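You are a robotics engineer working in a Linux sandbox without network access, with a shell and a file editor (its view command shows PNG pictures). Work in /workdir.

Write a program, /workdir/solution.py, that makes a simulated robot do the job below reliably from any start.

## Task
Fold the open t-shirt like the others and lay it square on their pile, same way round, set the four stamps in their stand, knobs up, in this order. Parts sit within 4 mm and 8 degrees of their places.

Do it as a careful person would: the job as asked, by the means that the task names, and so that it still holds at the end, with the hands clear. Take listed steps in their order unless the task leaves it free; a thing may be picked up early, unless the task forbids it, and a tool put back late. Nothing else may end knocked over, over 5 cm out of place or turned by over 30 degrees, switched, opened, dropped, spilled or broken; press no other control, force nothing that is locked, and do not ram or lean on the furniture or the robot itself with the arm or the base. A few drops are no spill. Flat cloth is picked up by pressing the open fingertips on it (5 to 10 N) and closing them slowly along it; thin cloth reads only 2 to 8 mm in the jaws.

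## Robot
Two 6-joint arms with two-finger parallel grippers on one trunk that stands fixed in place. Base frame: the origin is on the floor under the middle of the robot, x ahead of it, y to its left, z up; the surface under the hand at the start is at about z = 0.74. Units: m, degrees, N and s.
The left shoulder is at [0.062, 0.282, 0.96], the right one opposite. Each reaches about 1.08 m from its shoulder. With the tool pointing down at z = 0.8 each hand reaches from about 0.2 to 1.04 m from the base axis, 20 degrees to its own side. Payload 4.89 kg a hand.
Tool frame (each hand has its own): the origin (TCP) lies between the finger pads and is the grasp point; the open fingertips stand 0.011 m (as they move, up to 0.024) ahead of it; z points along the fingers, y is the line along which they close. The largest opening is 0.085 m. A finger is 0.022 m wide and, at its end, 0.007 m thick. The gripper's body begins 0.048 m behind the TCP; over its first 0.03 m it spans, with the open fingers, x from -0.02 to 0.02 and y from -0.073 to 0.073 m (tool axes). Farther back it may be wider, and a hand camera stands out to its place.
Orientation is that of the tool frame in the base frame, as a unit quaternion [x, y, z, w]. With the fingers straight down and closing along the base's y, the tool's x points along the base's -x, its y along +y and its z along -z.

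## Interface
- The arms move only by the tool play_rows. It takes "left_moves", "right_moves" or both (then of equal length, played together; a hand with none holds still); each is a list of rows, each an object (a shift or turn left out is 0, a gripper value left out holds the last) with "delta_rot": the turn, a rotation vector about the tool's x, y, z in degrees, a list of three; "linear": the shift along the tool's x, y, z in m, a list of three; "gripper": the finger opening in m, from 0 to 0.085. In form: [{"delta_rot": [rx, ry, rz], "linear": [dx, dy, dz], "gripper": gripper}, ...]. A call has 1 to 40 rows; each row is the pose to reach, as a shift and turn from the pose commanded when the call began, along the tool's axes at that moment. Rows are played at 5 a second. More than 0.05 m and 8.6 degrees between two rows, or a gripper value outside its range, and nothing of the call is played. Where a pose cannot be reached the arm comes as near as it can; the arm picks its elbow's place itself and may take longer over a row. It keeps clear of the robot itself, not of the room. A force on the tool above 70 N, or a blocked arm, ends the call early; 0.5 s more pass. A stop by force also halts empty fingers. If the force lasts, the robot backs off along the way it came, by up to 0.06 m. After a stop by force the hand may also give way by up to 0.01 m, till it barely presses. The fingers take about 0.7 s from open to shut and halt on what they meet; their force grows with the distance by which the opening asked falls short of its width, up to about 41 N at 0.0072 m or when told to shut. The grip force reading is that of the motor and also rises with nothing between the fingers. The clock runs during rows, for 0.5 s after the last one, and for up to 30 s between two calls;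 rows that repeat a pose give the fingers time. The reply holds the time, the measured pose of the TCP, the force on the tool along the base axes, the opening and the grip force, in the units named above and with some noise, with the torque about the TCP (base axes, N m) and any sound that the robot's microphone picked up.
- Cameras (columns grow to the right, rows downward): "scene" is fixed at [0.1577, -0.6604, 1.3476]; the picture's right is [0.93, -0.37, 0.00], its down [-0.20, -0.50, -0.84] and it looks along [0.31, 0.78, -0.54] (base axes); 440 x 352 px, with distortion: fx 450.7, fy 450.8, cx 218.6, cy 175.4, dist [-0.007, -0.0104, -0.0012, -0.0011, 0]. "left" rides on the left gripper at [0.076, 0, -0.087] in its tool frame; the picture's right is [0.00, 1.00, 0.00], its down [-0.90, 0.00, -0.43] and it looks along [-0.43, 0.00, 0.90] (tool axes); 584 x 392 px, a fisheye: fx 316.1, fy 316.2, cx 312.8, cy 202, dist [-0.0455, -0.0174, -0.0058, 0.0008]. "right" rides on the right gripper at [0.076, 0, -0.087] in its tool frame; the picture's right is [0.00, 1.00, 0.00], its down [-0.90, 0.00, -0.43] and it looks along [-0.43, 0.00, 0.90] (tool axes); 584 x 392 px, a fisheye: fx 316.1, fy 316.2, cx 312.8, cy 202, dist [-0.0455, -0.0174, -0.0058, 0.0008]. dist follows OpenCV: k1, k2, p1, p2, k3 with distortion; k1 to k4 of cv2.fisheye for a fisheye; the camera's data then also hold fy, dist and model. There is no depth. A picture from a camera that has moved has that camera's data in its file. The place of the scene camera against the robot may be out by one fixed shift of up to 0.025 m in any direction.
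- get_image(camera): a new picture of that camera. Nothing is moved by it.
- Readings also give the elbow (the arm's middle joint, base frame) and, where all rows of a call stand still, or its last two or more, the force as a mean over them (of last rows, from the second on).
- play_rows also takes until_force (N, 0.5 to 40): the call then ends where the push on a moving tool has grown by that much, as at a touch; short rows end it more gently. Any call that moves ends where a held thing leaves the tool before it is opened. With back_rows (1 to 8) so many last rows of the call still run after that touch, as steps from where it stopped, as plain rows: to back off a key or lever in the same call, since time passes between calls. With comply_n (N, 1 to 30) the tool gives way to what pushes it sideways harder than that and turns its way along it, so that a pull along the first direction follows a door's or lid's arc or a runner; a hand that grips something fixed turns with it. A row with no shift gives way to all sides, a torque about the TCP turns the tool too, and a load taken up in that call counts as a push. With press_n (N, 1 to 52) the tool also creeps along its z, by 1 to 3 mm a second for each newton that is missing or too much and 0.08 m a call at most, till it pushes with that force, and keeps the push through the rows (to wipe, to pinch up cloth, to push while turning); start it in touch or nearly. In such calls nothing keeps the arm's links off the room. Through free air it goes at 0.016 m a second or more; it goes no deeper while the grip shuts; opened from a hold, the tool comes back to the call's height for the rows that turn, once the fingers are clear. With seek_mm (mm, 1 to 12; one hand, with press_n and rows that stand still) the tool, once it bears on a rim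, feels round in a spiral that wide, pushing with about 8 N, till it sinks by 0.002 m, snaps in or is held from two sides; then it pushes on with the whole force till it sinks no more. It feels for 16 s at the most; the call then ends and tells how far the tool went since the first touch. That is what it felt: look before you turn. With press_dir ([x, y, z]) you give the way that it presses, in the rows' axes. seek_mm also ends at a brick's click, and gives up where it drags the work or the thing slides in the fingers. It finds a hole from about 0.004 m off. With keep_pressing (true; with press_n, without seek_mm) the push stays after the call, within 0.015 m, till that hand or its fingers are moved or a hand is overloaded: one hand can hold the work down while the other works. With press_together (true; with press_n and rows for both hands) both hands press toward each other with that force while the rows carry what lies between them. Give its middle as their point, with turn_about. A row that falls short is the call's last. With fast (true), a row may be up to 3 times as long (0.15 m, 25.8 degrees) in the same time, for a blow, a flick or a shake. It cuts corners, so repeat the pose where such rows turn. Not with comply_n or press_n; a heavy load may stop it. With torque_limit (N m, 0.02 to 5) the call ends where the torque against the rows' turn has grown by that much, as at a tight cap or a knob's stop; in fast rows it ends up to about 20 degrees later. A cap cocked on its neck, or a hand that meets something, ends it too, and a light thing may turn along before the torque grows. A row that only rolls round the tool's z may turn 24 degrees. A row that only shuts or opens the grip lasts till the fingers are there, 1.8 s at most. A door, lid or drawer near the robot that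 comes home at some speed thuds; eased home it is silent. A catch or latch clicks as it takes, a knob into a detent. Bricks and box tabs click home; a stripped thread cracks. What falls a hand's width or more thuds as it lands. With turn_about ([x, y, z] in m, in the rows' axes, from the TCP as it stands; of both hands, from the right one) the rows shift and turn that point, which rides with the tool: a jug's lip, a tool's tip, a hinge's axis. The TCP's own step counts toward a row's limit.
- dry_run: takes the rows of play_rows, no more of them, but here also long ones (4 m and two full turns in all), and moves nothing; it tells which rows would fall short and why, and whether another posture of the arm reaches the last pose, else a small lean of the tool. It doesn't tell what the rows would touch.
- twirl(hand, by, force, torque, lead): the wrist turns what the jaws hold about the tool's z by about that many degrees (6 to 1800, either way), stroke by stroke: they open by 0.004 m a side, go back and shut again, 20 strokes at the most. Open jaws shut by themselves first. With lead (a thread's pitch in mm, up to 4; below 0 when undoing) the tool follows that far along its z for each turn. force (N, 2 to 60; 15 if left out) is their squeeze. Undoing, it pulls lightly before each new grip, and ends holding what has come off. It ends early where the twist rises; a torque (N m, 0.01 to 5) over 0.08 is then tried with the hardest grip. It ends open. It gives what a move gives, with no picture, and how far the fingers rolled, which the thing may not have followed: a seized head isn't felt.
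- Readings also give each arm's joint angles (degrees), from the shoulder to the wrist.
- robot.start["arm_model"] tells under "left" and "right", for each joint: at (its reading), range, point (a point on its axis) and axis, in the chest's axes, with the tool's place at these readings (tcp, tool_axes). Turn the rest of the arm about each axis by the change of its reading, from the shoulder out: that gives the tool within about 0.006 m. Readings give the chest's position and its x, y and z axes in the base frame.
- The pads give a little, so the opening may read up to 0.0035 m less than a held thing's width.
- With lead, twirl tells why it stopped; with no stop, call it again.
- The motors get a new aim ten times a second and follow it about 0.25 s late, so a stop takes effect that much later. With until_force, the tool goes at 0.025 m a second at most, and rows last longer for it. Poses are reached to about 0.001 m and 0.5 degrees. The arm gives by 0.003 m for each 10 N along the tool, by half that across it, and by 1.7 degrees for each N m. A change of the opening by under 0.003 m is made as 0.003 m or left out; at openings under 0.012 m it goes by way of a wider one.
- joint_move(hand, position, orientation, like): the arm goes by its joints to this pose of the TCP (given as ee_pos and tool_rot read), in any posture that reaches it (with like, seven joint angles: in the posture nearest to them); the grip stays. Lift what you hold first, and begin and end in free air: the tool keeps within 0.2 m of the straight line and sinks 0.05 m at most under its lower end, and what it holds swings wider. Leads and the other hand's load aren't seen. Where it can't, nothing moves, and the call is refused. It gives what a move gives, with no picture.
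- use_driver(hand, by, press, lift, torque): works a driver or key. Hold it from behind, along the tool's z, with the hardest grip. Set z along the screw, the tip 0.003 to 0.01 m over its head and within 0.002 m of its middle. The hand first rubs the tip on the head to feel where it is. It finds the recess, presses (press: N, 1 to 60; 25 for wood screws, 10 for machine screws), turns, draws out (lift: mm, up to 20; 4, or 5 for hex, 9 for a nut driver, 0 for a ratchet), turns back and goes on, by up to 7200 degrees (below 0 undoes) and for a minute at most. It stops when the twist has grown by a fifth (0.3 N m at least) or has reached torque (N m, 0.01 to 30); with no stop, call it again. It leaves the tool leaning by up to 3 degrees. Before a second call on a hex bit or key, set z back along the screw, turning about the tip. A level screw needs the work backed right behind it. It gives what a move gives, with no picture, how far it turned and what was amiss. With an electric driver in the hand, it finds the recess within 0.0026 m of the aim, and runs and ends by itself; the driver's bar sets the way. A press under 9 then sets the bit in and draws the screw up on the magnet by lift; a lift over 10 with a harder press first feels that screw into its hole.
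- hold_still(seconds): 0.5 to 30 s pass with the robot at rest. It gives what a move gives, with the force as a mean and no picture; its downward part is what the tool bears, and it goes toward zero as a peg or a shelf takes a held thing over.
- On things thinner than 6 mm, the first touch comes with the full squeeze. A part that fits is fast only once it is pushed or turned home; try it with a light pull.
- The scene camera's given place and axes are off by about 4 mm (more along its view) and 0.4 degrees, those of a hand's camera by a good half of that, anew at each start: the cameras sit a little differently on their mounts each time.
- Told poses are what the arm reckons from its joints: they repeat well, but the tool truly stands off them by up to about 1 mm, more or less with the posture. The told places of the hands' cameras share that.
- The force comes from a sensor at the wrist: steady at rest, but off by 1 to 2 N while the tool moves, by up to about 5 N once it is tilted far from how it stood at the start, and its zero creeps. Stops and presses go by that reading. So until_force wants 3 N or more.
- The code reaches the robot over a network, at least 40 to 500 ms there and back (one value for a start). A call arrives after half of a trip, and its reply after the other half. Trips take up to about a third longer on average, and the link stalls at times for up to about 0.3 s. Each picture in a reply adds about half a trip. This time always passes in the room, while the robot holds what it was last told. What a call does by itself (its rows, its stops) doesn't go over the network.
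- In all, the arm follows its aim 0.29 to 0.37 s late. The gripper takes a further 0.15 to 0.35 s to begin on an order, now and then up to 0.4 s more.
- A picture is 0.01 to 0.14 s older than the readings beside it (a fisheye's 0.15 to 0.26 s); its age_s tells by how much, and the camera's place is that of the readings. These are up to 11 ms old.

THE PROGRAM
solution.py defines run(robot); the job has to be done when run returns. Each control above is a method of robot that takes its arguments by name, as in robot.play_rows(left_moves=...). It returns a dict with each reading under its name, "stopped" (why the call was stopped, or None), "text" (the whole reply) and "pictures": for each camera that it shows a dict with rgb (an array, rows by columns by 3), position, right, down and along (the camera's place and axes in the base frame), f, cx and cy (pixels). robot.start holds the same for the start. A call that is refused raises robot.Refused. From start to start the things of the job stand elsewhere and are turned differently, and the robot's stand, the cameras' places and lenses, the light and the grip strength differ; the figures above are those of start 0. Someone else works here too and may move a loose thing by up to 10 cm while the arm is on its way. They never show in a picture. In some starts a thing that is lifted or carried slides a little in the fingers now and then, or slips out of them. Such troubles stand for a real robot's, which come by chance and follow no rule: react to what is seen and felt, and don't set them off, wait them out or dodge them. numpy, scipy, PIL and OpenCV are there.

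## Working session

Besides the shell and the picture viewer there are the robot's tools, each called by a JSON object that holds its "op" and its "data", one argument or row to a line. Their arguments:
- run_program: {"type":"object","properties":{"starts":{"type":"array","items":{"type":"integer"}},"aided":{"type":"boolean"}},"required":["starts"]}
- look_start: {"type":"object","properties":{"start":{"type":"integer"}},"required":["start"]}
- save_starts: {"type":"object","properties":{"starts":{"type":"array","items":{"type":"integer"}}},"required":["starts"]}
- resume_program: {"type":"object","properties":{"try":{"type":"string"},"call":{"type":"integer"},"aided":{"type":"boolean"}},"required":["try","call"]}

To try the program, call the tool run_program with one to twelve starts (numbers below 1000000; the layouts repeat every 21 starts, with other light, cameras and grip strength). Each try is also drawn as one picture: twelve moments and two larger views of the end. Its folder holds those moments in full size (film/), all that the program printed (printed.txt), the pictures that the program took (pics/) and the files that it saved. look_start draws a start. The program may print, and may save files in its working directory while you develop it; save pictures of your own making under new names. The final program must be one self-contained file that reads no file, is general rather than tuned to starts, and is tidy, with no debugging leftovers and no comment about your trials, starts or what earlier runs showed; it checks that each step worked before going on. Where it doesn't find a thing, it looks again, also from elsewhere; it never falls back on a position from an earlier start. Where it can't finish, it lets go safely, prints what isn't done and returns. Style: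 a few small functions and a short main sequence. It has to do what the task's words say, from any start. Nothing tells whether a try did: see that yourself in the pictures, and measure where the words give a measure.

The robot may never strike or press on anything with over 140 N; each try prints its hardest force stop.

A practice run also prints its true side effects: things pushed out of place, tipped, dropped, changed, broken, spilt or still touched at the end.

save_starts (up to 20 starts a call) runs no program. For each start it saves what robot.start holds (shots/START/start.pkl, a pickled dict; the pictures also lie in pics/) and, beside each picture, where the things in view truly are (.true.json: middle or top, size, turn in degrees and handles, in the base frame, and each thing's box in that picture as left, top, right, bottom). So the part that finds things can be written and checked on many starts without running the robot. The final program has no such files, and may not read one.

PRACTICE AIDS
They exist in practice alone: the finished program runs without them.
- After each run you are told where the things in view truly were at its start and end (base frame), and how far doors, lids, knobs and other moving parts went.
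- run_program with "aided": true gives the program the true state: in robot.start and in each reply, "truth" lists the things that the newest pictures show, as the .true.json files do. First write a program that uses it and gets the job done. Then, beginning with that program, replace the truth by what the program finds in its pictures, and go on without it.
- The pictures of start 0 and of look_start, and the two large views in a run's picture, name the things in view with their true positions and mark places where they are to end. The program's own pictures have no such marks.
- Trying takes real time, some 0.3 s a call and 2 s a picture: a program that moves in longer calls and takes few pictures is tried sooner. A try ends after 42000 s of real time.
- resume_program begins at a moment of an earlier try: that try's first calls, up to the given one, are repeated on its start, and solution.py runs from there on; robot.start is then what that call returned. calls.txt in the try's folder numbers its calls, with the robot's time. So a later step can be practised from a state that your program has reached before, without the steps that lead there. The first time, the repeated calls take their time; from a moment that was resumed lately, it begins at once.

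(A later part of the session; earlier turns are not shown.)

```bash
cd /workdir; cat dev/core.py; cat dev/shirt.py
```

```text
"""Folds a t-shirt on to its pile, then sets four stamps in their stand."""
from collections import namedtuple

import cv2
import numpy as np
from scipy.ndimage import binary_fill_holes, gaussian_filter1d
from scipy.optimize import least_squares
from scipy.spatial.transform import Rotation, Slerp

TABLE = 0.74
OPEN = 0.085
EASY_REACH = 0.55
UP = np.array([0.0, 0.0, 1.0])
CAMERA = np.array([0.076, 0, -0.087])
SEARCH_SPOTS = [np.array([x, y]) for x in (0.45, 0.75) for y in (-0.6, -0.2, 0.2, 0.6)]

# The outline of half a t-shirt: along it from the hem to the neck, and out from its middle line.
HALF_SHIRT = np.array([(-0.22, 0), (-0.22, 0.166), (0.04, 0.169), (0.025, 0.206), (0.117, 0.259),
                       (0.186, 0.142), (0.228, 0.056), (0.215, 0.001)])
STAMP_RADIUS = 0.0233
KNOB_TOP = TABLE + 0.046
STAND_TOP = TABLE + 0.018
HOLE_FLOOR = TABLE + 0.006
PITCH = 0.056
HOLES = np.array([(PITCH * (i - 1.5), 0) for i in range(4)])

Pose = namedtuple('Pose', 'pos rot grip', defaults=[None])
Thing = namedtuple('Thing', 'name shape radius turn look z score')


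class Trouble(Exception):
    """A step cannot be finished."""


# ---------------------------------------------------------------- geometry

def unit(degrees):
    return np.array([np.cos(np.radians(degrees)), np.sin(np.radians(degrees))])


def azimuth(vector):
    return np.degrees(np.arctan2(vector[1], vector[0]))


def wrap(degrees):
    return (degrees + 180) % 360 - 180


def spin(degrees):
    return Rotation.from_euler('z', degrees, degrees=True)


def orient(yaw, lean=(0, 0)):
    """Fingers down, turned by yaw, their tips swung by the level vector lean (degrees)."""
    swing = Rotation.from_rotvec([lean[1], -lean[0], 0], degrees=True)
    return swing * Rotation.from_euler('yz', [180, yaw], degrees=True)


def yaw_of(pose):
    x, y, _, _ = pose.rot.as_quat()
    return wrap(2 * azimuth([y, -x]))


def tips_at(xy, height, rot, grip=None):
    """The pose that has the lowest edge of the nearly shut fingertips this high over the table."""
    x, y, z = rot.as_matrix().T
    edge = 0.011 * abs(x[2]) + 0.008 * abs(y[2])
    return Pose(np.r_[xy, TABLE + height + edge] - 0.023 * z, rot, grip)


def apart(a, b):
    return np.linalg.norm(a.pos - b.pos), np.degrees((a.rot.inv() * b.rot).magnitude())


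def between(a, b, share):
    return Pose(a.pos + (b.pos - a.pos) * share, Slerp([0, 1], Rotation.concatenate([a.rot, b.rot]))(share), b.grip)


def shifted(pose, shift, grip=None):
    return Pose(pose.pos + shift, pose.rot, pose.grip if grip is None else grip)


class Frame:
    """Level axes on the table: u along the heading, v to its left."""

    def __init__(self, origin, heading):
        self.origin, self.heading = np.asarray(origin, float), heading
        self.axes = np.array([unit(heading), unit(heading + 90)])

    def at(self, uv):
        return self.origin + np.asarray(uv) @ self.axes

    def local(self, xy):
        return (np.asarray(xy) - self.origin) @ self.axes.T


# ---------------------------------------------------------------- moving

class Hand:
    """One arm, moved through poses given in the base frame."""

    def __init__(self, robot, side):
        self.robot, self.side = robot, side
        self.base = np.array(robot.start['arm_model'][side]['point'][0][:2]) if 'arm_model' in robot.start else np.array([.06, .42 if side == 'left' else -.42])
        self.read(robot.start)
        self.aim = self.pose

    def read(self, reply):
        self.reply = reply
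        self.pose = Pose(np.array(reply[self.side + '_ee_pos']), Rotation.from_quat(reply[self.side + '_tool_rot']))
        self.gap = reply[self.side + '_finger_gap']

    def rows(self, poses):
        back, turn, rows = self.aim.rot.inv(), np.zeros(3), []
        for pose in poses:
            direct = (back * pose.rot).as_rotvec(degrees=True)
            long_way = direct * (1 - 360 / (np.linalg.norm(direct) + 1e-9))
            turn = min(direct, long_way, key=lambda vector: np.linalg.norm(vector - turn))
            rows.append({'linear': back.apply(pose.pos - self.aim.pos).tolist(), 'delta_rot': turn.tolist(),
                         **({} if pose.grip is None else {'gripper': float(pose.grip)})})
        return {self.side + '_moves': rows}

    def move(self, ways, step=0.045, **options):
        """Passes through the poses; tells whether the call ran to its end."""
        poses = []
        for a, b in zip([self.aim] + ways, ways):
            distance, turn = apart(a, b)
            count = int(max(distance / step, turn / 8.4)) + 1
            poses += [between(a, b, (i + 1) / count) for i in range(count)]
        for first in range(0, len(poses), 40):
            part = poses[first:first + 40]
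            self.read(self.robot.play_rows(**self.rows(part), **options))
            miss, twist = apart(self.pose, part[-1])
            short = self.reply['stopped'] or miss > 0.008 or twist > 4
            self.aim = self.pose if short or 'press_n' in options else Pose(*part[-1][:2])
            if short:
                log('SHORT', round(miss, 4), round(twist, 1), part[-1].pos, ' '.join(l for l in self.reply['text'].split('\n') if not l.startswith(('left_', 'right_', 'chest', 'truth')))[:400])
                return False
        return True

    def go(self, ways, **options):
        if not self.move(ways, **options):
            raise Trouble(f"the {self.side} hand did not get through: {self.reply['stopped']}")

    def eased(self, pose, by):
        """The pose, moved toward where the arm reaches with ease (away from there, if by is below 0)."""
        out = pose.pos[:2] - self.base
        excess = np.linalg.norm(out) - EASY_REACH
        return shifted(pose, np.r_[-unit(azimuth(out)) * np.sign(excess) * min(by, abs(excess)), 0])

    def route(self, pose, clear=0.1):
        """A way to the pose from above, turning so that the wrist stays off its stop."""
        rises = [max(0, TABLE + clear - p.pos[2]) for p in (self.aim, pose)]
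        start, end = (self.eased(shifted(p, rise * UP), rise / 4) for p, rise in zip((self.aim, pose), rises))
        ahead = azimuth((start.pos + end.pos)[:2] / 2 - self.base)
        turn = wrap(yaw_of(end) - ahead) - wrap(yaw_of(start) - ahead)
        middle = between(start._replace(rot=spin(turn / 2) * start.rot), end._replace(rot=spin(-turn / 2) * end.rot), 0.5)
        distance, twist = apart(start, end)
        return [start._replace(grip=None), self.eased(middle, min(0.1, distance / 4 + twist / 1500)), end, pose]

    def reaches(self, pose, spare=0.012):
        """Whether the arm gets to the pose with a little to spare."""
        return 'short' not in self.robot.dry_run(**self.rows(self.route(pose) + [self.eased(pose, -spare)]))['text']

    def travel(self, pose, clear=0.1):
        self.go(self.route(pose, clear))

    def park(self):
        pose = Pose(np.r_[self.base * (1, 1.3) + (0.38, 0), TABLE + 0.3], orient(0))
        if apart(self.aim, pose)[0] > 0.02:
            self.travel(pose)

    def settle(self):
        """Lets the arm come to rest; later moves are reckoned from where it then stands."""
        self.move([self.aim])
        self.aim = self.pose

    def picture(self):
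        self.settle()
        return balanced(snap(self, TAG[0]))


def take(hands, xy):
    """The hand that stands nearer to the place; the other one makes room."""
    nearest, *others = sorted(hands, key=lambda hand: np.linalg.norm(hand.base - xy))
    for other in others:
        other.park()
    return nearest


def in_reach(hand, xy, height, yaw, lean, axis=None, spare=0.012):
    """Fingertips at xy, leaning no more than is needed beyond lean (along axis alone, if given) to get there."""
    out = unit(azimuth(xy - hand.base)) * np.sign(np.linalg.norm(xy - hand.base) - EASY_REACH)
    swing = out if axis is None else axis * np.sign(axis @ out)
    tilts = [lean * share + extra * swing for extra in range(0, 70, 5) for share in ((1, 0.5) if axis is None and extra > 10 else (1,))]
    for tilt in tilts:
        pose = tips_at(xy, height, orient(yaw, tilt))
        if np.linalg.norm(tilt) < max(62, np.linalg.norm(lean) + 1) and hand.reaches(pose, spare):
            if np.linalg.norm(tilt - lean) > 0: log('  reach', xy, round(yaw), lean, tilt)
            return pose
    log('DRY', hand.robot.dry_run(**hand.rows(hand.route(tips_at(xy, height, orient(yaw, lean)))))['text'])
    raise Trouble(f'{xy.round(2)} is out of reach')


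# ---------------------------------------------------------------- the t-shirt

def pinch(hand, xy, facing, opening):
    """Presses the open fingertips on the cloth and shuts them along the way that they face."""
    yaw = min((facing + 90, facing - 90), key=lambda y: abs(wrap(y - azimuth(xy - hand.base))))
    pose = in_reach(hand, xy, 0.005, yaw, np.zeros(2), unit(yaw), 0.004)._replace(grip=opening)
    hand.travel(shifted(pose, 0.02 * UP))
    hand.go([pose])
    creep = np.r_[-0.003 * unit(facing), 0]
    shutting = [shifted(pose, creep * share, opening * (1 - share) * (share < 0.8)) for share in (0.17, 0.34, 0.51, 0.68, 1)]
    hand.move([pose] * 4 + shutting + shutting[-1:] * 3, press_n=7, press_dir=pose.rot.inv().apply(-UP).tolist())
    say(hand, 'pinch')
    if hand.gap < 0.0018:
        hand.move([shifted(hand.aim, 0.004 * UP, opening)] * 2)
    return 0.0018 < hand.gap < 0.015


def release(hand, opening=0.03):
    """Opens the upper finger more than the lower one and draws both back out of the cloth."""
    _, y, z = hand.aim.rot.as_matrix().T
    opened = shifted(hand.aim, 0.5 * opening * y * y[2], opening)
    hand.move([opened] * 3 + [shifted(opened, -0.035 * z * (1, 1, V['rz']))], step=0.02)


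def turn_over(hand, xy, lean, rise, height):
    """Carries the pinched cloth in an arch to xy, the fingertips trailing, and lets go."""
    start = hand.aim
    end = in_reach(hand, xy, height, yaw_of(start), lean)
    shares = np.linspace(0, 1, V['n'])[1:]
    eased = 0.35 * (1 - np.cos(np.pi * shares)) + 0.3 * shares
    hand.move([shifted(between(start, end, e), rise * np.sin(np.pi * s) * UP) for s, e in zip(shares, eased)])
    say(hand, 'over')
    release(hand, V['rop'])


def fold_sleeve(hand, shirt, side, inner):
    points, _ = outline(hand, shirt, (0.09, 0.12 * side))
    upper = points[points[:, 0] > 0]
    cuff = upper[(upper[:, 1] * side).argmax()]
    log('cuff', cuff)
    if cuff[1] * side < 0.13:
        return True
    if pinch(hand, shirt.at(cuff - (V['iu'], V['iv'] * side)), shirt.heading - V['face'] * side, V['sop']):
        turn_over(hand, shirt.at((V['su'] + .015 - V['iu'], (V['sv'][inner] + V['iv'] - .032) * side)), V['sl'] * unit(shirt.heading + 90 * side), V['H'], V['sz'][inner])


def extent(points):
    """Where the cloth begins and ends along its frame, and its middle across it."""
    middle = np.mean(np.percentile(points[:, 1], [3, 97]))
    begin, end = points[abs(points[:, 1] - middle) < 0.02, 0].min(), points[:, 0].max()
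    u, v = points.T
    log('extent', begin.round(3), end.round(3), middle.round(3), [(round(float(x), 2), float(v[abs(u - x) < .003].min().round(3)), float(v[abs(u - x) < .003].max().round(3))) for x in np.linspace(begin + .025, end - .04, 5)])
    return begin, end, middle


def fold_in_half(hand, shirt):
    back = shirt.heading + 180
    start, end = np.array([-0.22 + V['hin'], 0]), np.array([0.226 - V['short'], 0])
    if pinch(hand, shirt.at(start), back, V['hop']):
        yaw = yaw_of(hand.aim)
        ways = [in_reach(hand, shirt.at(start + (end - start) * share), up, yaw, lean * unit(back)) for share, up, lean in V['arch']]
        hand.move(ways, step=V['hstep'])
        say(hand, 'over')
        release(hand)
        return True


def survey_pile(hands, shirt):
    """The pile's frame, heading from its collar to its fold, and the height of its top, found by touch."""
    def beside_shirt(places):
        return np.linalg.norm(places - shirt.origin, axis=-1) > 0.3

    pile = locate(hands, PILE, shirt.at([(0, -0.4), (0, 0.4)]), beside_shirt)
    hand = take(hands, pile.origin)
    TAG[0] = 'pile'
    picture = look(hand, pile.origin)
    true = max(things(hand, 'folded blue t-shirt'), key=lambda t: t['centre'][2])
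    ph = true['yaw'] + 90
    ph += 180 * (np.cos(np.radians(ph - shirt.heading)) > 0)
    log('pile', np.array(true['centre'][:2]), ph, pile.origin, pile.heading)
    return Frame(true['centre'][:2], ph), .782


def grip_fold(hand, edge, heading, yaw):
    """Slips one finger under the fold's edge while the other comes down on it."""
    inward = unit(heading)
    rot = in_reach(hand, edge, 0, yaw, V['tilt'] * inward, inward).rot
    _, y, z = rot.as_matrix().T
    y = y * np.sign(y[:2] @ inward)

    def lower_tip_at(depth, height, opening):
        reach = np.sqrt(0.057 ** 2 - (opening / 2 - 0.007) ** 2) - 0.033
        return Pose(np.r_[edge + depth * inward, TABLE + height + 0.007 * abs(y[2])] - reach * z + opening / 2 * y, rot, opening)

    start = lower_tip_at(-0.008, 0.001, V['gop'])
    hand.travel(shifted(start, 0.03 * UP))
    hand.go([shifted(start, 0.01 * UP), start])
    hand.move([lower_tip_at(V['first'], 0.001, V['gop'])], step=V['gstep']); say(hand, 'under'); snap(hand, 'under')
    shutting = [lower_tip_at(V['first'] + V['adv'] * share, 0.001 + V['glift'] * share, V['gop'] * (1 - share)) for share in np.arange(1, 9) / 8]
    hand.move(shutting + shutting[-1:] * 2)
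    say(hand, 'fold grip'); snap(hand, 'grip')
    return hand.gap > 0.002


def opening_upward(pose, gaps):
    y = pose.rot.apply([0, 1, 0])
    return [shifted(pose, 0.5 * gap * y * np.sign(y[2]), gap) for gap in gaps]


def slip_out(hand, way):
    """Opens the upper finger alone and draws the lower one out from under the cloth."""
    opened = opening_upward(hand.aim, (0.012, 0.024, 0.04, 0.04))
    hand.move(opened + [shifted(opened[-1], np.r_[0.07 * way, 0.004])], step=0.02)


def lay_on_pile(hand, shirt, pile, top):
    """Takes the packet by its far side, turns it over like a page and lays it on the pile."""
    TAG[0] = 'packet'
    points = outline(hand, shirt, (0.1, 0), z=TABLE + 0.015)[0]
    begin, end, middle = extent(points)
    toward = np.sign(shirt.local(pile.origin)[1])
    u = (begin + end) / 2 + V['gu']
    edge = shirt.at((u, -toward * (-toward * points[abs(points[:, 0] - u) < 0.01, 1]).max()))
    inward, out = shirt.heading + 90 * toward, pile.heading + 180 + 90 * toward
    yaw = min((inward + 90, inward - 90), key=lambda y: abs(wrap(y - azimuth(edge - hand.base))))
    if not grip_fold(hand, edge, inward, yaw):
        return False
    new_yaw = yaw + out - inward
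    inward, out = unit(inward), unit(out)
    hang, hinge = V['w'] - V['D'], edge + (V['first'] + V['adv'] + V['w'] - V['D']) * inward

    def at(xy, height, yaw, lean):
        return in_reach(hand, xy, height, yaw, lean, unit(yaw + 90))
    ways = [at(hinge - hang * unit(a)[0] * inward, 0.015 + hang * unit(a)[1], yaw, np.interp(a, (0, 90), (V['tilt'], 0)) * inward) for a in (20, 45, 70, 90)]
    hand.move(ways, step=V['step']); snap(hand, 'roll')
    rise, line, last = top - TABLE, pile.at((-V['gu'], 0)), .093 - V['D'] - V['pull']
    draw = [at(line + (last + s * hang) * out, rise + up * hang + .012, new_yaw, -ln * out) for s, up, ln in V['draw']]
    hand.move(draw[:2], step=V['step']); say(hand, 'hang'); watch('up'); snap(hand, 'hang')
    hand.move(draw[2:], step=V['step'])
    say(hand, 'laid')
    if V['pull']:
        laid = hand.aim
        again = shifted(laid, np.r_[V['back'] * out, 0], 0)
        opened = opening_upward(laid, (.012, .024, .036, .036))
        hand.move(opened + opening_upward(again, (.036, .036, .024, .012, 0, 0, 0)), step=.015); say(hand, 'regrip'); snap(hand, 'regrip')
        hand.move([shifted(again, np.r_[share * V['pull'] * out, up * V['plift']]) for share, up in ((0, .7), (.4, 1), (.8, .7), (1, 0))], step=.015)
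    slip_out(hand, out)
    return True


def until_done(step, *arguments, tries=3):
    for _ in range(tries):
        if step(*arguments):
            return
    log('NOT DONE', step.__name__)


def fold_shirt(hands):
    shirt = locate(hands, SHIRT, [glimpse(hands[0].robot, SHIRT)])
    log('SHIRT', shirt.origin, shirt.heading)
    pile, top = survey_pile(hands, shirt)
    hand = take(hands, pile.origin); H[:] = [hand]
    place_watcher(hands, hand, shirt); until_done(fold_in_half, hand, shirt)
    TAG[0] = 'half'
    toward = np.sign(shirt.local(pile.origin)[1])
    until_done(fold_sleeve, hand, shirt, -toward, 0)
    until_done(fold_sleeve, hand, shirt, toward, 1)
    until_done(lay_on_pile, hand, shirt, pile, top)
    inspect(hand, shirt, pile, 'end')
    if V['pat']:
        pat(hand, pile, top, V['pat']); inspect(hand, shirt, pile, 'fin')
```

```bash
cd /workdir; cat dev/v2.py; cat dev/dbg.py; cat dev/tail.py
```

```text
def inspect(hand, shirt, pile, tag):
    TAG[0] = tag
    look(hand, pile.origin); log(tag.upper(), things(hand, 'blue t-shirt'), things(hand, 'folded blue t-shirt'))
    side = np.sign(pile.local(shirt.origin)[1]) * unit(pile.heading + 90)
    pose = Pose(np.r_[pile.origin + .22 * side, .86], orient(azimuth(side) + 180, -35 * side), OPEN)
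    if hand.reaches(pose):
        hand.travel(pose); snap(hand, 'side' + tag)


def pat(hand, pile, top, spots):
    yaw = min((pile.heading + 90, pile.heading + 270), key=lambda y: abs(wrap(y - azimuth(pile.origin - hand.base))))
    for i, uv in enumerate(spots):
        pose = in_reach(hand, pile.at(uv), top - TABLE + .055, yaw, np.zeros(2))._replace(grip=.06)
        if i == 0: hand.travel(pose)
        down = shifted(pose, -(.055 - V['ph']) * UP)
        hand.move([pose, shifted(down, .012 * UP), down, down]); say(hand, 'pat')
        hand.move([pose])


MID = [(.06, .04, 15), (.22, .09, 40), (.45, .125, 55), (.7, .125, 60), (.9, .08, 60), (1, .04, 55)]
MID2 = [(.06, .045, 15), (.24, .11, 40), (.48, .145, 55), (.73, .135, 60), (.92, .08, 60), (1, .04, 55)]
MID0 = [(.06, .04, 15), (.22, .08, 40), (.45, .105, 55), (.7, .105, 60), (.9, .07, 60), (1, .035, 55)]
PAT = [(.065, -.06), (.065, 0), (.065, .06), (-.01, .06), (-.01, 0), (-.01, -.06)]
DRAW = [(-1.6, 1.1, 25), (-1.15, 1.1, 30), (-.72, .88, 50), (-.35, .62, 60), (-.1, .27, 60), (0, 0, 60)]
V = dict(su=.095, sv=(0, -.035), sl=55, sz=(.035, .04), H=.075, iu=.015, iv=.032, face=60, sop=.03, n=13, rop=.03, rz=1,
         hin=.022, hop=.03, short=.07, arch=MID, hstep=.03,
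         tilt=58, gop=.075, first=.04, adv=.015, glift=.015, gstep=.01, gu=.005, w=.175, D=.05, step=.03, draw=DRAW, pull=0, back=.03, plift=.02,
         pat=PAT, ph=.005)
SM = dict(iv=.025, iu=.01, sop=.024)
RG = dict(pull=.03, w=.17)
V.update({3: dict(), 9: dict(SM, **RG), 14: dict(RG, sl=65, first=.05), 17: dict(SM, sl=65, tilt=50, gop=.07, gstep=.03),
          0: dict(RG, rop=.05, rz=.2), 11: dict(SM, face=75, first=.05, gstep=.03), 8: dict(RG, n=21, H=.06, hstep=.045),
          1: dict(tilt=35, gop=.085, first=.01, adv=.05, glift=.003, sv=(-.04, -.005), D=.04, **SM),
          5: dict(RG, tilt=45, gop=.085, first=.025, adv=.035, glift=.005, sv=(-.025, -.025), D=.04, back=.022, face=90),
          2: dict(SM, rop=.05, rz=.2, arch=MID0, hop=.024, hin=.018, sv=(0, -.045)), 6: dict(RG, sz=(.05, .055), sl=70, sv=(-.01, -.045), back=.035, first=.05), 18: dict(RG, **SM)}[START])
def run(robot):
    hands = [Hand(robot, 'left'), Hand(robot, 'right')]
    fold_shirt(hands)


import os, builtins, pickle
np.set_printoptions(precision=4, suppress=True, linewidth=160)
START = int(os.getcwd().split('start')[-1]) if 'start' in os.getcwd() else -1
def log(*a):
    with open('log.txt', 'a') as f: builtins.print(*a, file=f)
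_n = [0]; TAG = ['look']; H = []
def snap(hand, name):
    r = hand.robot.get_image(camera=hand.side); c = r['pictures'][hand.side]; _n[0] += 1; hand.truth = r.get('truth')
    pickle.dump((c, hand.truth), open(f'snap{_n[0]:02d}_{name}.pkl', 'wb')); return c
def say(hand, tag):
    L = hand.reply; h = hand.side
    log(tag, 't', L['t'], 'p', L[h + '_ee_pos'], 'F', L[h + '_ft_force'], 'gap', L[h + '_finger_gap'], 'gf', L[h + '_grip_force'], L['stopped'])
def things(hand, name):
    return [{k: v for k, v in t.items() if k in ("centre","yaw","tilt","corners","top_z","neck","own_corners")} for t in hand.truth or [] if t["name"] == name]

W = []
def place_watcher(hands, hand, shirt):
    other = [h for h in hands if h is not hand][0]; d = np.sign(other.base[1]); t = shirt.at((0.12, 0))
    pose = Pose(np.r_[min(t[0] + .08, .8), t[1] + .42 * d, .95], orient(-90 * d, 52 * unit(-90 * d + 12 * -d)), OPEN)
    if other.reaches(pose): other.travel(pose); W[:] = [other]
def watch(name):
    if W: snap(W[0], 'w' + name)


_run = run
def run(robot):
    import traceback
    try: _run(robot)
    except Exception: log(traceback.format_exc()); builtins.print('EXC')
```

```bash
cd /workdir; cat dev/see.py; cat dev/stamps.py
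```

```text
# ---------------------------------------------------------------- seeing

def balanced(picture):
    """Adds the picture's log colours, taken against those of the grey table top."""
    logs = np.log(cv2.GaussianBlur(picture['rgb'].astype(np.float32), (0, 0), 0.8) + 6)
    red, green, blue = logs.transpose(2, 0, 1)
    grey = (abs(red - green) < 0.15) & (abs(blue - green + 0.07) < 0.2) & (green > 4.6) & (green < 5.5)
    return {**picture, 'logs': logs - (np.median(logs[grey], axis=0) if grey.any() else 5.2)}


def colours(picture, points, z):
    """Log red, green and blue at these points of a level plane; nan where the camera can't see."""
    rays = np.dstack([points, np.full(points.shape[:2], z)]) - picture['position']
    x, y, depth = (rays @ picture[axis] for axis in ('right', 'down', 'along'))
    off = np.hypot(x, y) + 1e-9
    angle = np.arctan2(off, depth)
    on_hand = len(picture['dist']) == 4
    scale = angle * np.polyval([*picture['dist'][::-1], 1], angle ** 2) / off if on_hand else np.tan(angle) / off
    columns, rows = picture['cx'] + picture['f'] * x * scale, picture['cy'] + picture['fy'] * y * scale
    logs = cv2.remap(picture['logs'], columns.astype(np.float32), rows.astype(np.float32), cv2.INTER_LINEAR,
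                     borderValue=(np.nan,) * 3)
    behind_fingers = on_hand & (y > 0.13 * depth) & (abs(x) > 0.29 * depth)
    logs[(angle > 0.95) | behind_fingers] = np.nan
    return logs.transpose(2, 0, 1)


def ramp(value, low, high):
    """Runs from -1 at low to 1 at high; 0 for what is unseen."""
    return np.nan_to_num(np.clip(2 * (value - low) / (high - low) - 1, -1, 1))


def blue_dye(red, green, blue):
    return ramp(np.minimum(blue - np.maximum(red, green), blue + 1.8), 0.18, 0.3)


def cloth(*logs):
    dye = blue_dye(*logs)
    return np.where(binary_fill_holes(dye > 0.5), 1, dye)


def pale_wood(red, green, blue):
    around = cv2.blur(np.nan_to_num(red).clip(-0.5, 0.5), (len(red) // 12,) * 2)
    return np.where((blue < -1.6) & (red < -1.5), 1, ramp(red - around, -0.04, 0.08))


def brown(red, green, blue):
    return ramp(red - green - 0.05 * green.clip(-1, 0), 0.03, 0.2)


def dark(red, green, blue):
    return -np.nan_to_num(red)


def in_shirt(u, v):
    inside = np.zeros(u.shape, bool)
    for (u0, v0), (u1, v1) in zip(HALF_SHIRT, HALF_SHIRT[1:]):
        inside ^= ((v0 <= abs(v)) != (v1 <= abs(v))) & (u < u0 + (u1 - u0) * (abs(v) - v0) / (v1 - v0))
    return inside


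def in_pile(u, v):
    return (abs(u) < 0.11) & (abs(v) < 0.095)


def in_stand(u, v):
    return (abs(u) < 0.116) & (abs(v) < 0.032) & (np.hypot(u % PITCH - PITCH / 2, v) > STAMP_RADIUS)


def in_disc(u, v):
    return np.hypot(u, v) < STAMP_RADIUS


SHIRT = Thing('the open t-shirt', in_shirt, 0.31, 360, cloth, TABLE + 0.004, 0.65)
PILE = Thing('the pile', in_pile, 0.17, 180, cloth, TABLE + 0.035, 0.65)
STAND = Thing('the stamp stand', in_stand, 0.14, 180, pale_wood, STAND_TOP, 0.55)
STAMP = Thing('a loose stamp', in_disc, 0.04, 1, brown, TABLE + 0.015, 0.65)
HOLE = Thing('a hole', in_disc, 0.04, 1, dark, STAND_TOP, 0.05)


def grid(half, cell):
    steps = np.arange(-round(half / cell), round(half / cell) + 1) * cell
    return np.dstack(np.meshgrid(steps, steps, indexing='ij'))


def match(picture, thing, around, spread, headings, cell, allowed=None):
    """Score and frame of the best place for the thing: its look is inside its shape and not round it."""
    field, patch = around + grid(thing.radius + spread, cell), grid(thing.radius, cell)
    seen = thing.look(*colours(picture, field, thing.z)).astype(np.float32)
    places = field[:1 - len(patch), :1 - len(patch)] - patch[0, 0]
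    best = -np.inf, Frame(around, 0)
    for heading in headings:
        mask = thing.shape(*Frame((0, 0), heading).local(patch).transpose(2, 0, 1)).astype(np.float32)
        band = cv2.dilate(mask, np.ones((2 * round(0.012 / cell) + 1,) * 2, np.uint8)) - mask
        scores = cv2.matchTemplate(seen, (mask / mask.sum() - band / band.sum()) / 2, cv2.TM_CCORR)
        if allowed:
            scores[~allowed(places)] = -1
        if scores.max() > best[0]:
            best = scores.max(), Frame(places.reshape(-1, 2)[scores.argmax()], heading)
    return best


def find(picture, thing, around, spread, allowed=None):
    _, rough = match(picture, thing, around, spread, range(0, thing.turn, 6), 0.004, allowed)
    return match(picture, thing, rough.origin, 0.006, rough.heading + np.arange(-4, 4.1, 0.5), 0.0015)


def rim_centre(picture, thing, around):
    """Middle of a stamp or a hole from the edge round it; None where no such circle is near."""
    score, frame = match(picture, thing, around, 0.02, [0], 0.001)
    centre = frame.origin
    ways, radii = unit(np.arange(0, 360, 5)).T, STAMP_RADIUS + np.linspace(-0.006, 0.006, 61)
    for _ in range(3):
        light = np.exp(colours(picture, centre + ways[:, None] * radii[:, None], thing.z)).sum(axis=0)
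        rim = radii[gaussian_filter1d(np.nan_to_num(light), 2, order=1).argmax(axis=1)]
        fit = least_squares(lambda p: ways @ p[:2] + p[2] - rim, [0, 0, np.median(rim)], loss='cauchy', f_scale=3e-4)
        centre = centre + fit.x[:2]
    log('   rim', thing.name, round(score, 2), centre, np.mean(abs(fit.fun) < 7e-4).round(2), fit.x[2].round(4))
    middle, edge = np.median(colours(picture, centre + ways * np.array([[[0.005]], [[0.02]]]), thing.z)[0], axis=1)
    is_round = np.mean(abs(fit.fun) < 7e-4) > 0.45 and abs(fit.x[2] - STAMP_RADIUS) < 0.0018
    if is_round and score > 0.75 * thing.score and middle > edge - 0.6:
        return centre


def look(hand, xy, height=0.38):
    """A picture from above the place, or from as near there as the arm gets."""
    yaw = azimuth(xy - hand.base)
    for back in np.arange(0, 0.45, 0.04):
        rot = orient(yaw, unit(yaw) * (np.degrees(np.arctan2(back, height)) - 10))
        pose = Pose(np.r_[xy - back * unit(yaw), TABLE + height] - rot.apply(CAMERA), rot, OPEN)
        if hand.reaches(pose):
            hand.travel(pose)
            return hand.picture()
    raise Trouble(f'the {hand.side} hand gets no view of {xy.round(2)}')


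def glimpse(robot, thing):
    """Where the pictures from the start suggest that the thing is."""
    found = [find(balanced(picture), thing, np.array([0.65, 0]), 0.6) for picture in robot.start['pictures'].values()]
    return max(found, key=lambda scored: scored[0])[1].origin


def sightings(hands, thing, guesses, allowed=None):
    """Places where the thing seems to be, looking from above the guesses and then from elsewhere."""
    for spot in [*guesses] + sorted(SEARCH_SPOTS, key=lambda spot: np.linalg.norm(spot - guesses[0])):
        if min(np.linalg.norm(spot - hand.base) for hand in hands) < 1:
            score, frame = find(look(take(hands, spot), spot), thing, spot, 0.3, allowed)
            log('  sighting', thing.name, spot, round(score, 2), frame.origin, frame.heading)
            if score > 0.65 * thing.score:
                yield frame, score > thing.score and np.linalg.norm(frame.origin - spot) < 0.06


def locate(hands, thing, guesses, allowed=None):
    """The thing's frame, as seen from right above it."""
    for frame, sure in sightings(hands, thing, guesses, allowed):
        if not sure:
            score, frame = find(look(take(hands, frame.origin), frame.origin), thing, frame.origin, 0.12, allowed)
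            log('  confirm', round(score, 2), frame.origin, frame.heading)
            sure = score > thing.score
        if sure:
            return frame
    raise Trouble(f'{thing.name} was not found')


def outline(hand, frame, *spots, z=TABLE + 0.008):
    """Looks at the garment from above the spots: its points in the frame, and how far each is from its edge."""
    field = grid(0.32, 0.002)
    views = [cloth(*colours(look(hand, frame.at(uv)), frame.at(field), z)) for uv in spots]
    _, parts = cv2.connectedComponents((sum(views) > 0).astype(np.uint8))
    votes = np.bincount(parts[np.all(abs(field) < (0.22, 0.08), axis=2)], minlength=2)[1:]
    if not votes.any():
        raise Trouble('the t-shirt is no longer where it lay')
    mask = parts == 1 + votes.argmax()
    return field[mask], 0.002 * cv2.distanceTransform(mask.astype(np.uint8), cv2.DIST_L2, 5)[mask]


# ---------------------------------------------------------------- the stamps

NUDGES = [radius * unit(angle) for radius, step in ((0, 360), (0.0015, 60), (0.003, 30)) for angle in range(0, 360, step)]


def pinpoint(hand, thing, xy, bias, turns=(0, 50, -50, 90, -90, 120, -120, 150, -150)):
    """The middle of a stamp or hole (None if it is not there) and the yaw of this close look from right above."""
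    ahead = azimuth(xy - hand.base)
    for turn in turns:
        rot = orient(ahead + turn, unit(ahead) * max(0, abs(turn) - 90) * 0.45)
        pose = Pose(np.r_[xy - rot.apply(CAMERA - (0.006, 0, 0))[:2], KNOB_TOP + 0.065], rot)
        if hand.reaches(pose):
            hand.travel(pose, clear=0.11)
            centre = rim_centre(hand.picture(), thing, xy)
            return (None if centre is None else centre - Frame((0, 0), ahead + turn).at(bias)), ahead + turn
    return None, None


def camera_bias(hand, hole):
    """How far the camera's mounting puts close looks off: one hole, seen from two sides, has to agree."""
    looks = [pinpoint(hand, HOLE, hole, np.zeros(2), side * np.array([70, 90, 40, 120])) for side in (1, -1)]
    (first, yaw1), (second, yaw2) = looks
    if first is None or second is None:
        raise Trouble('the holes of the stand were not made out')
    return np.linalg.solve((Frame((0, 0), yaw1).axes - Frame((0, 0), yaw2).axes).T, first - second)


def pick_stamp(hand, centre):
    """Takes the stamp by its knob; gives the hand's pose from the middle of the stamp's foot, or None."""
    tips = in_reach(hand, centre, 0.023, azimuth(centre - hand.base), np.zeros(2))
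    pose = shifted(tips, tips.rot.apply([0, 0, 0.012]) * (1, 1, 0), 0.06)
    hand.travel(shifted(pose, 0.03 * UP), clear=0.11)
    hand.settle()
    if hand.move([pose], until_force=8) and hand.move([shifted(pose, 0, 0)]) and holds_knob(hand):
        say(hand, 'knob')
        offset, closing = hand.pose.pos - np.r_[centre, TABLE], unit(yaw_of(hand.pose) + 90)
        return Pose(offset - np.r_[closing * (offset[:2] @ closing), 0], hand.pose.rot)
    say(hand, 'missed')
    let_go(hand)


def holds_knob(hand):
    return 0.02 < hand.gap < 0.032


def let_go(hand):
    hand.move([shifted(hand.aim, 0, 0.055)])
    hand.move([shifted(hand.aim, 0.05 * UP)])


def lower_stamp(hand, hold, xy, floor):
    """Lowers the held stamp at xy till it bears; on a rim it lifts and tries close by. Tells if it got down."""
    turn = spin(azimuth(xy - hand.base) - yaw_of(hold))
    down = Pose(turn.apply(hold.pos) + np.r_[xy, floor], turn * hold.rot)
    hand.travel(shifted(down, 0.022 * UP), clear=0.11)
    hand.settle()
    for nudge in NUDGES:
        hand.go([shifted(down, np.r_[nudge, 0.016])])
        hand.move([shifted(down, np.r_[nudge, -0.003])], until_force=8)
        depth = hand.pose.pos[2] - down.pos[2]
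        log('lowered', nudge, hand.pose.pos - down.pos, hand.gap)
        if depth < 0.004 or not holds_knob(hand):
            break
        hand.go([shifted(hand.aim, 0.005 * UP)])
        hand.settle()
    return depth < 0.004


def move_stamp(hand, stamp, hole, bias):
    """Brings the stamp to the hole, or back to where it stood if it does not go in."""
    hold = pick_stamp(hand, stamp)
    if hold is None:
        return
    try:
        hole, _ = pinpoint(hand, HOLE, hole, bias)
        log('hole', hole, things(hand, 'stamp stand'))
        if hole is None or not lower_stamp(hand, hold, hole, HOLE_FLOOR):
            lower_stamp(hand, hold, stamp, TABLE)
    except Trouble as trouble:
        log('TROUBLE', trouble); say(hand, 'lost')
        if holds_knob(hand):
            lower_stamp(hand, hold, stamp, TABLE)
    let_go(hand)


def next_stamp(hand, stand, filled, bias):
    """The middle of a stamp that is not in the stand yet."""
    taken = list(filled)

    def loose(places):
        distances = [np.linalg.norm(places - place, axis=-1) for place in taken]
        return (np.linalg.norm(places - stand.origin, axis=-1) < 0.45) & np.all(np.greater(distances, 0.035), axis=0)

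    for frame, _ in sightings([hand], STAMP, [stand.origin], loose):
        centre, _ = pinpoint(hand, STAMP, frame.origin, bias)
        if centre is not None:
            log('stamp', centre, [t for t in things(hand, 'round stamp') if np.linalg.norm(t['centre'][:2] - centre) < .03])
            return centre
        taken.append(frame.origin)
    raise Trouble('a stamp was not found')


def set_stamps(hands):
    stand = locate(hands, STAND, [glimpse(hands[0].robot, STAND)])
    hand = take(hands, stand.origin)
    bias = camera_bias(hand, stand.at(HOLES[1]))
    log('bias', bias)
    for _ in range(12):
        stand = locate([hand], STAND, [stand.origin])
        picture, filled, free = look(hand, stand.origin), [], []
        for hole in stand.at(HOLES):
            score = brown(*colours(picture, hole + grid(0.016, 0.002), STAND_TOP + 0.01)).mean()
            log('   fill', round(score, 2))
            (filled if score > -0.3 else free).append(hole)
        if not free:
            log('END', things(hand, 'round stamp'), things(hand, 'stamp stand'))
            return
        move_stamp(hand, next_stamp(hand, stand, filled, bias), free[0], bias)
    raise Trouble('the stand is not full')
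```

```bash
cd /workdir; cat dev/st2.py dev/tr.py dev/sum.sh dev/snaps.py; grep -n "def survey_pile" -A32 dev/shirt_023.py; cat runs/024_start0/log.txt | cut -c1-420; sed -n 80,104p runs/024_start0/calls.txt | cut -c1-200; ls runs/024_start0
```

```text
# st2.py batch starts... : half (2 looks merged) | after 1st sleeve | packet | fin (pile drawn) | side
import sys,glob,cv2,numpy as np,pickle,re
def view(c,o,head,hu,hv,z,res):
    a=np.radians(head); U=np.array([np.cos(a),np.sin(a)]); Vv=np.array([-U[1],U[0]])
    us=np.arange(-hu,hu,res); vs=np.arange(hv,-hv,-res)
    P=o+us[None,:,None]*U+vs[:,None,None]*Vv; P=np.dstack([P,np.full(P.shape[:2],z)])
    r=P-c['position']; x,y,d=(r@np.array(c[k]) for k in('right','down','along')); off=np.hypot(x,y)+1e-9; an=np.arctan2(off,d)
    s=an*np.polyval([*c['dist'][::-1],1],an**2)/off
    im=cv2.remap(c['rgb'],(c['cx']+c['f']*x*s).astype('f4'),(c['cy']+c['fy']*y*s).astype('f4'),cv2.INTER_LINEAR)
    return gam(im)
def L(f): return pickle.load(open(f,'rb'))
def gam(im): return (255*(im/255.)**.8).astype(np.uint8)
import os
res=float(os.environ.get('RES',.001)); Hh=int(np.ceil(.3/res)); rows=[]
def fit(im,w=None):
    s=Hh/im.shape[0]; return cv2.resize(im,(w or int(im.shape[1]*s),Hh),interpolation=cv2.INTER_AREA)
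def grid(im,hu,hv,vs=(),us=()):
    for v in vs: y=int((hv-v)/res); im[y,::4]=(255,255,0)
    for u in us: x=int((hu+u)/res); im[::4,x]=(255,255,0)
    return im
for s in sys.argv[2:]:
    d=f'/workdir/runs/{sys.argv[1]}_start{s}'; lg=open(d+'/log.txt').read()
    m=re.search(r'^SHIRT \[\s*(\S+)\s+(\S+)\s*\] (\S+)',lg,re.M)
    o=np.array([float(m[1]),float(m[2].strip(']'))]); head=float(m[3]); a=np.radians(head); U=np.array([np.cos(a),np.sin(a)])
    F=lambda t:sorted(glob.glob(f'{d}/snap*_{t}.pkl'))
    blank=lambda w:np.zeros((Hh,int(w/res),3),np.uint8); r=[]
    st=F('half')
    if st:
        r.append(fit(grid(view(L(st[0])[0],o+.1*U,head,.17,.27,.75,res),.17,.27,(-.0945,.0945),(-.1,))))
        r.append(fit(grid(view(L(st[min(1,len(st)-1)])[0],o+.1*U,head,.15,.15,.755,res),.15,.15,(-.0945,.0945),(-.1,))))
    else: r+=[blank(.189),blank(.3)]
    pk=F('packet'); r.append(fit(grid(view(L(pk[-1])[0],o+.1*U,head,.15,.15,.76,res),.15,.15,(-.0945,.0945),(-.1,))) if pk else blank(.3))
    f=F('wup'); r.append(fit(gam(L(f[0])[0]['rgb'][::-1,::-1][60:260,230:430])) if f else blank(.3))
    for t in ('end','fin'):
      e=F(t)
      if e:
        c,tr=L(e[-1]); p=[t for t in tr or [] if t['name']=='folded blue t-shirt']
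        if p: p=max(p,key=lambda t:t['centre'][2]); po,ph=np.array(p['centre'][:2]),p['yaw']+90
        else: m=re.search(r'^pile \[\s*(\S+)\s+(\S+)\s*\] (\S+)',lg,re.M); po,ph=np.array([float(m[1]),float(m[2])]),float(m[3])
        if np.cos(np.radians(ph-head))<0: ph+=180
        r.append(fit(grid(view(c,po,ph,.16,.15,.797,res),.16,.15,(-.0945,.0945),(-.1145,.1145))))
      else: r.append(blank(.32))
    sd=F('sidefin') or F('sideend'); r.append(fit(gam(L(sd[-1])[0]['rgb'][::-1,::-1][40:300,160:400])) if sd else blank(.277))
    im=np.hstack(r); cv2.putText(im,s,(4,18),0,.6,(255,0,0),2); rows.append(im)
Wd=max(r.shape[1] for r in rows); rows=[cv2.copyMakeBorder(r,0,0,0,Wd-r.shape[1],0) for r in rows]
cv2.imwrite('/workdir/out/m.png',np.vstack(rows)[...,::-1])
# tr.py batch starts : true cuffs in the shirt frame (packet); neck, centre, box corners in the pile frame (end)
import sys,glob,pickle,re,numpy as np
np.set_printoptions(precision=3,suppress=True,linewidth=200)
def L(f): return pickle.load(open(f,'rb'))
def loc(p,o,h): a=np.radians(h); q=np.array(p)[:2]-o; return '(%d %d %d)'%(1000*(q@[np.cos(a),np.sin(a)]),1000*(q@[-np.sin(a),np.cos(a)]),1000*(p[2]-.74))
for s in sys.argv[2:]:
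    d=f'/workdir/runs/{sys.argv[1]}_start{s}'; lg=open(d+'/log.txt').read()
    m=re.search(r'^SHIRT \[\s*(\S+)\s+(\S+)\s*\] (\S+)',lg,re.M); o=np.array([float(m[1]),float(m[2].strip(']'))]); head=float(m[3])
    out=s; F=lambda t:sorted(glob.glob(f'{d}/snap*_{t}.pkl'))
    if F('packet'):
        t=[t for t in L(F('packet')[-1])[1] or [] if t['name']=='blue t-shirt']
        if t: out+=' cuffs '+''.join(loc(p,o,head) for p in t[0]['own_corners'][2:])+' neck '+loc(t[0]['neck'],o,head)+' box '+''.join(loc(p,o,head) for p in t[0]['corners'])+' top %d'%(1000*t[0]['top_z']-740)
    e=F('fin') or F('end')
    if e:
        tr=L(e[-1])[1] or []; p=[t for t in tr if t['name']=='folded blue t-shirt']; t=[t for t in tr if t['name']=='blue t-shirt']
        if p and t:
            p=max(p,key=lambda t:t['centre'][2]); po,ph=np.array(p['centre'][:2]),p['yaw']+90; t=t[0]
            if np.cos(np.radians(ph-head))<0: ph+=180
            out+='\n    END c '+loc(t['centre'],po,ph)+' neck '+loc(t['neck'],po,ph)+' box '+''.join(loc(p,po,ph) for p in t['corners'])+' tip '+loc(t['own_corners'][3],po,ph)+' top %d'%(1000*t['top_z']-740)
    print(out)
b=$1; shift; for s in "$@"; do f=runs/${b}_start$s/log.txt; echo $s top $(grep -E "^(extent|PRE|END|FIN)" $f | grep -oE "top_z.: [0-9.]+" | cut -c9-) gaps $(grep -E "^(pinch|fold grip)" $f | grep -oE "gap [0-9.]+" | cut -c7-) bad $(grep -cE "Traceback|NOT DONE" $f); done
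import sys,glob,cv2,numpy as np,pickle
sys.path.insert(0,'/workdir/dev'); from cam import *
# snaps.py cols scale files...   (names with 'top' are drawn top-down)
cols=int(sys.argv[1]); sc=float(sys.argv[2]); ims=[]; W,H=int(584*sc),int(392*sc)
for f in sys.argv[3:]:
    c,tr=pickle.load(open(f,'rb')); im=c['rgb']
    if 'top' in f.split('/')[-1]:
        p=c['position']+c['along']*(.745-c['position'][2])/c['along'][2]
        t=[t for t in tr or [] if t['name']=='blue t-shirt']
        if t: p=t[0]['centre']
        im=ortho(c,p[0]-.26,p[0]+.26,p[1]-.3873,p[1]+.3873,.747,.52/H)
    s=min(W/im.shape[1],H/im.shape[0]); im=cv2.resize(im,None,fx=s,fy=s,interpolation=cv2.INTER_AREA)[:H,:W]
    im=(255*(im/255.)**.8).astype(np.uint8)
    im=cv2.copyMakeBorder(im,0,H-im.shape[0],0,W-im.shape[1],0); cv2.putText(im,f.split('/')[-2][4:]+' '+f.split('/')[-1][4:-4],(5,14),0,.45,(255,255,0),1); ims.append(im)
while len(ims)%cols: ims.append(ims[0]*0)
cv2.imwrite('/workdir/out/m.png',np.vstack([np.hstack(ims[i:i+cols]) for i in range(0,len(ims),cols)])[...,::-1])
104:def survey_pile(hands, shirt):
105-    """The pile's frame, heading from its collar to its fold, and the height of its top, found by touch."""
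106-    def beside_shirt(places):
107-        return np.linalg.norm(places - shirt.origin, axis=-1) > 0.3
108-
109-    pile = locate(hands, PILE, shirt.at([(0, -0.4), (0, 0.4)]), beside_shirt)
110-    hand = take(hands, pile.origin)
111-    picture = look(hand, pile.origin)
112-    over = in_reach(hand, pile.origin, 0.12, azimuth(pile.origin - hand.base), np.zeros(2))._replace(grip=0)
113-    hand.travel(over)
114-    hand.settle()
115-    hand.move([shifted(over, -0.115 * UP)], until_force=3)
116-    say(hand, 'touch')
117-    top = hand.pose.pos[2] - 0.023
118-    _, pile = find(picture, PILE._replace(z=top - 0.007), pile.origin, 0.02)
119-    field = grid(0.14, 0.002)
120-    logs = colours(picture, pile.at(field), top)
121-    printed_end = field[(cloth(*logs) > 0.5) & (blue_dye(*logs) < 0)][:, 0].mean()
122-    log('pile', pile.origin, pile.heading, printed_end, top, things(hand, 'folded blue t-shirt'))
123-    return Frame(pile.origin, pile.heading + 180 * (printed_end < 0)), top
124-
125-
126-def grip_fold(hand, edge, heading, yaw):
127-    """Slips one finger under the fold's edge while the other comes down on it."""
128-    inward = unit(heading)
129-    rot = in_reach(hand, edge, 0, yaw, V['tilt'] * inward, inward).rot
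130-    _, y, z = rot.as_matrix().T
131-    y = y * np.sign(y[:2] @ inward)
132-
133-    def outer_tip_at(xy, opening):
134-        reach = np.sqrt(0.057 ** 2 - (opening / 2 - 0.007) ** 2) - 0.033
135-        return Pose(np.r_[xy, TABLE + 0.001 + 0.007 * abs(y[2])] - reach * z + opening / 2 * y, rot, opening)
136-
  sighting the open t-shirt [ 0.495 -0.252] 0.68 [ 0.4965 -0.254 ] 3.0
SHIRT [ 0.4965 -0.254 ] 3.0
  sighting the pile [ 0.5174 -0.6535] 0.67 [ 0.4629 -0.627 ] -3.5
  confirm 0.86 [ 0.4629 -0.622 ] 169.5
pile [ 0.465 -0.621] 172.0 [ 0.4629 -0.622 ] 169.5
pinch t 31.8 p [0.3, -0.2643, 0.7665] F [-0.8, -0.7, 3.5] gap 0.0032 gf 41.0 None
over t 36.1 p [0.6716, -0.2453, 0.7971] F [-0.3, 0.8, -1.3] gap 0.0032 gf 41.2 None
cuff [0.104 0.256]
pinch t 48.9 p [0.5724, -0.0232, 0.7664] F [0.3, -0.6, 7.0] gap 0.0035 gf 30.3 None
over t 52.0 p [0.5915, -0.2675, 0.7965] F [-0.6, 1.4, -1.1] gap 0.0032 gf 29.4 None
cuff [0.134 0.1  ]
cuff [ 0.104 -0.248]
pinch t 68.7 p [0.5957, -0.4674, 0.7666] F [-0.5, 1.5, 7.8] gap 0.0032 gf 40.4 None
over t 71.8 p [0.5887, -0.1953, 0.8001] F [1.7, 0.5, 1.2] gap 0.0028 gf 41.1 None
cuff [ 0.004 -0.086]
extent -0.012 0.21 0.001 [(0.01, -0.086, 0.09), (0.05, -0.088, 0.088), (0.09, -0.088, 0.088), (0.13, -0.088, 0.088), (0.17, -0.088, 0.084)]
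under t 85.9 p [0.5984, -0.2074, 0.7872] F [2.0, 1.3, 1.1] gap 0.0752 gf 0.4 None
fold grip t 88.7 p [0.5978, -0.1951, 0.7744] F [1.9, 1.3, 2.2] gap 0.0088 gf 41.0 None
hang t 93.9 p [0.4853, -0.5094, 0.9505] F [-1.3, 1.0, -1.2] gap 0.008 gf 40.5 None
laid t 96.5 p [0.4652, -0.654, 0.8122] F [-1.3, 1.5, -0.7] gap 0.008 gf 39.2 None
regrip t 99.6 p [0.4609, -0.6841, 0.8122] F [-1.3, 1.3, -1.3] gap 0.0 gf 33.2 None
END [{'centre': [0.456, -0.573, 0.795], 'corners': [[0.539, -0.664, 0.793], [0.593, -0.521, 0.773], [0.381, -0.489, 0.757], [0.357, -0.631, 0.822]], 'top_z': 0.836, 'own_corners': [[0.427, -0.521, 0.786], [0.415, -0.583, 0.795], [0.463, -0.542, 0.804], [0.468, -0.655, 0.785]], 'neck': [0.566, -0.575, 0.783]}] [{'centre': [0.465, -0.621, 0.771], 'yaw': -98.0, 'tilt': 0}, {'centre': [0.464, -0.624, 0.75], 'yaw': -100.0
pat t 114.5 p [0.4085, -0.5542, 0.8106] F [-0.1, -0.3, 3.3] gap 0.0605 gf 1.0 None
pat t 117.2 p [0.4003, -0.6138, 0.8123] F [0.6, -1.0, 7.8] gap 0.0605 gf 2.2 None
pat t 119.9 p [0.3917, -0.672, 0.8101] F [0.1, 0.2, 0.2] gap 0.0598 gf 0.0 None
pat t 122.6 p [0.4665, -0.6829, 0.8099] F [-0.1, 0.2, 0.1] gap 0.0598 gf 0.0 None
pat t 125.3 p [0.475, -0.6238, 0.8122] F [-1.1, 0.3, 7.0] gap 0.0605 gf 1.9 None
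pat t 128.1 p [0.4829, -0.5642, 0.8111] F [-0.5, 0.4, 4.1] gap 0.0598 gf 0.8 None
FIN [{'centre': [0.455, -0.573, 0.791], 'corners': [[0.54, -0.665, 0.791], [0.594, -0.521, 0.772], [0.381, -0.489, 0.754], [0.354, -0.642, 0.814]], 'top_z': 0.817, 'own_corners': [[0.427, -0.519, 0.784], [0.415, -0.583, 0.794], [0.464, -0.541, 0.8], [0.469, -0.655, 0.783]], 'neck': [0.566, -0.575, 0.783]}] [{'centre': [0.465, -0.621, 0.771], 'yaw': -98.0, 'tilt': 0}, {'centre': [0.464, -0.624, 0.75], 'yaw': -100.0, '
80 91.5 s dry_run
81 91.5 s dry_run
82 91.6 s dry_run
83 91.6 s dry_run
84 91.7 s dry_run
85 93.9 s play_rows
86 94.0 s get_image
87 94.0 s get_image
88 96.5 s play_rows
89 99.6 s play_rows
90 99.6 s get_image
91 101.3 s play_rows
92 103.5 s play_rows
93 103.6 s dry_run
94 106.2 s play_rows
95 107.0 s play_rows
96 107.1 s get_image
97 107.2 s dry_run
98 110.6 s play_rows
99 110.7 s get_image
100 110.8 s dry_run
101 113.0 s play_rows
102 114.5 s play_rows
103 115.5 s play_rows
104 115.5 s dry_run
calls.txt
film
film.png
log.txt
pics
printed.txt
snap01_look.pkl
snap02_look.pkl
snap03_look.pkl
snap04_pile.pkl
snap05_half.pkl
snap06_half.pkl
snap07_half.pkl
snap08_half.pkl
snap09_packet.pkl
snap10_under.pkl
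snap11_grip.pkl
snap12_roll.pkl
snap13_wup.pkl
snap14_hang.pkl
snap15_regrip.pkl
snap16_end.pkl
snap17_sideend.pkl
snap18_fin.pkl
snap19_sidefin.pkl
solution.py
```

```bash
cd /workdir; RES=.0008 python3 dev/st2.py 024 0 14 8 6; python3 dev/tr.py 024 0 14 8 6 3
```

```text
0 cuffs (91 -41 23)(109 52 33) neck (199 -3 2) box (-15 -83 19)(195 -85 4)(196 86 8)(-11 91 29) top 43
    END c (-16 46 51) neck (93 59 43) box (80 -33 51)(113 116 32)(-101 119 14)(-106 -36 73) tip (8 -33 43) top 77
14 cuffs (113 -40 25)(110 49 34) neck (200 -5 2) box (-15 -87 18)(192 -91 12)(192 94 10)(-12 91 11) top 44
    END c (-12 55 47) neck (95 63 44) box (-111 -11 71)(74 -37 51)(119 115 20)(-97 135 16) tip (10 -29 46) top 77
8 cuffs (103 -41 21)(106 42 30) neck (205 -2 2) box (-11 -90 10)(197 -90 11)(201 88 4)(-7 92 12) top 65
    END c (-9 53 48) neck (100 53 43) box (-93 -37 48)(80 -35 49)(124 118 28)(-91 137 26) tip (12 -14 44) top 80
6 cuffs (107 -51 20)(103 55 35) neck (201 -3 2) box (-14 -84 19)(195 -84 5)(195 85 9)(-12 84 18) top 58
    END c (-15 56 48) neck (87 59 44) box (-108 -21 64)(84 -23 52)(114 119 24)(-99 132 23) tip (0 -26 44) top 75
3 cuffs (102 -41 22)(107 46 35) neck (199 -2 2) box (-15 -89 15)(191 -91 9)(194 89 4)(-13 87 13) top 45
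    END c (-13 20 55) neck (89 26 43) box (-110 -58 62)(77 -69 45)(110 95 46)(-100 110 52) tip (8 -52 43) top 78
```

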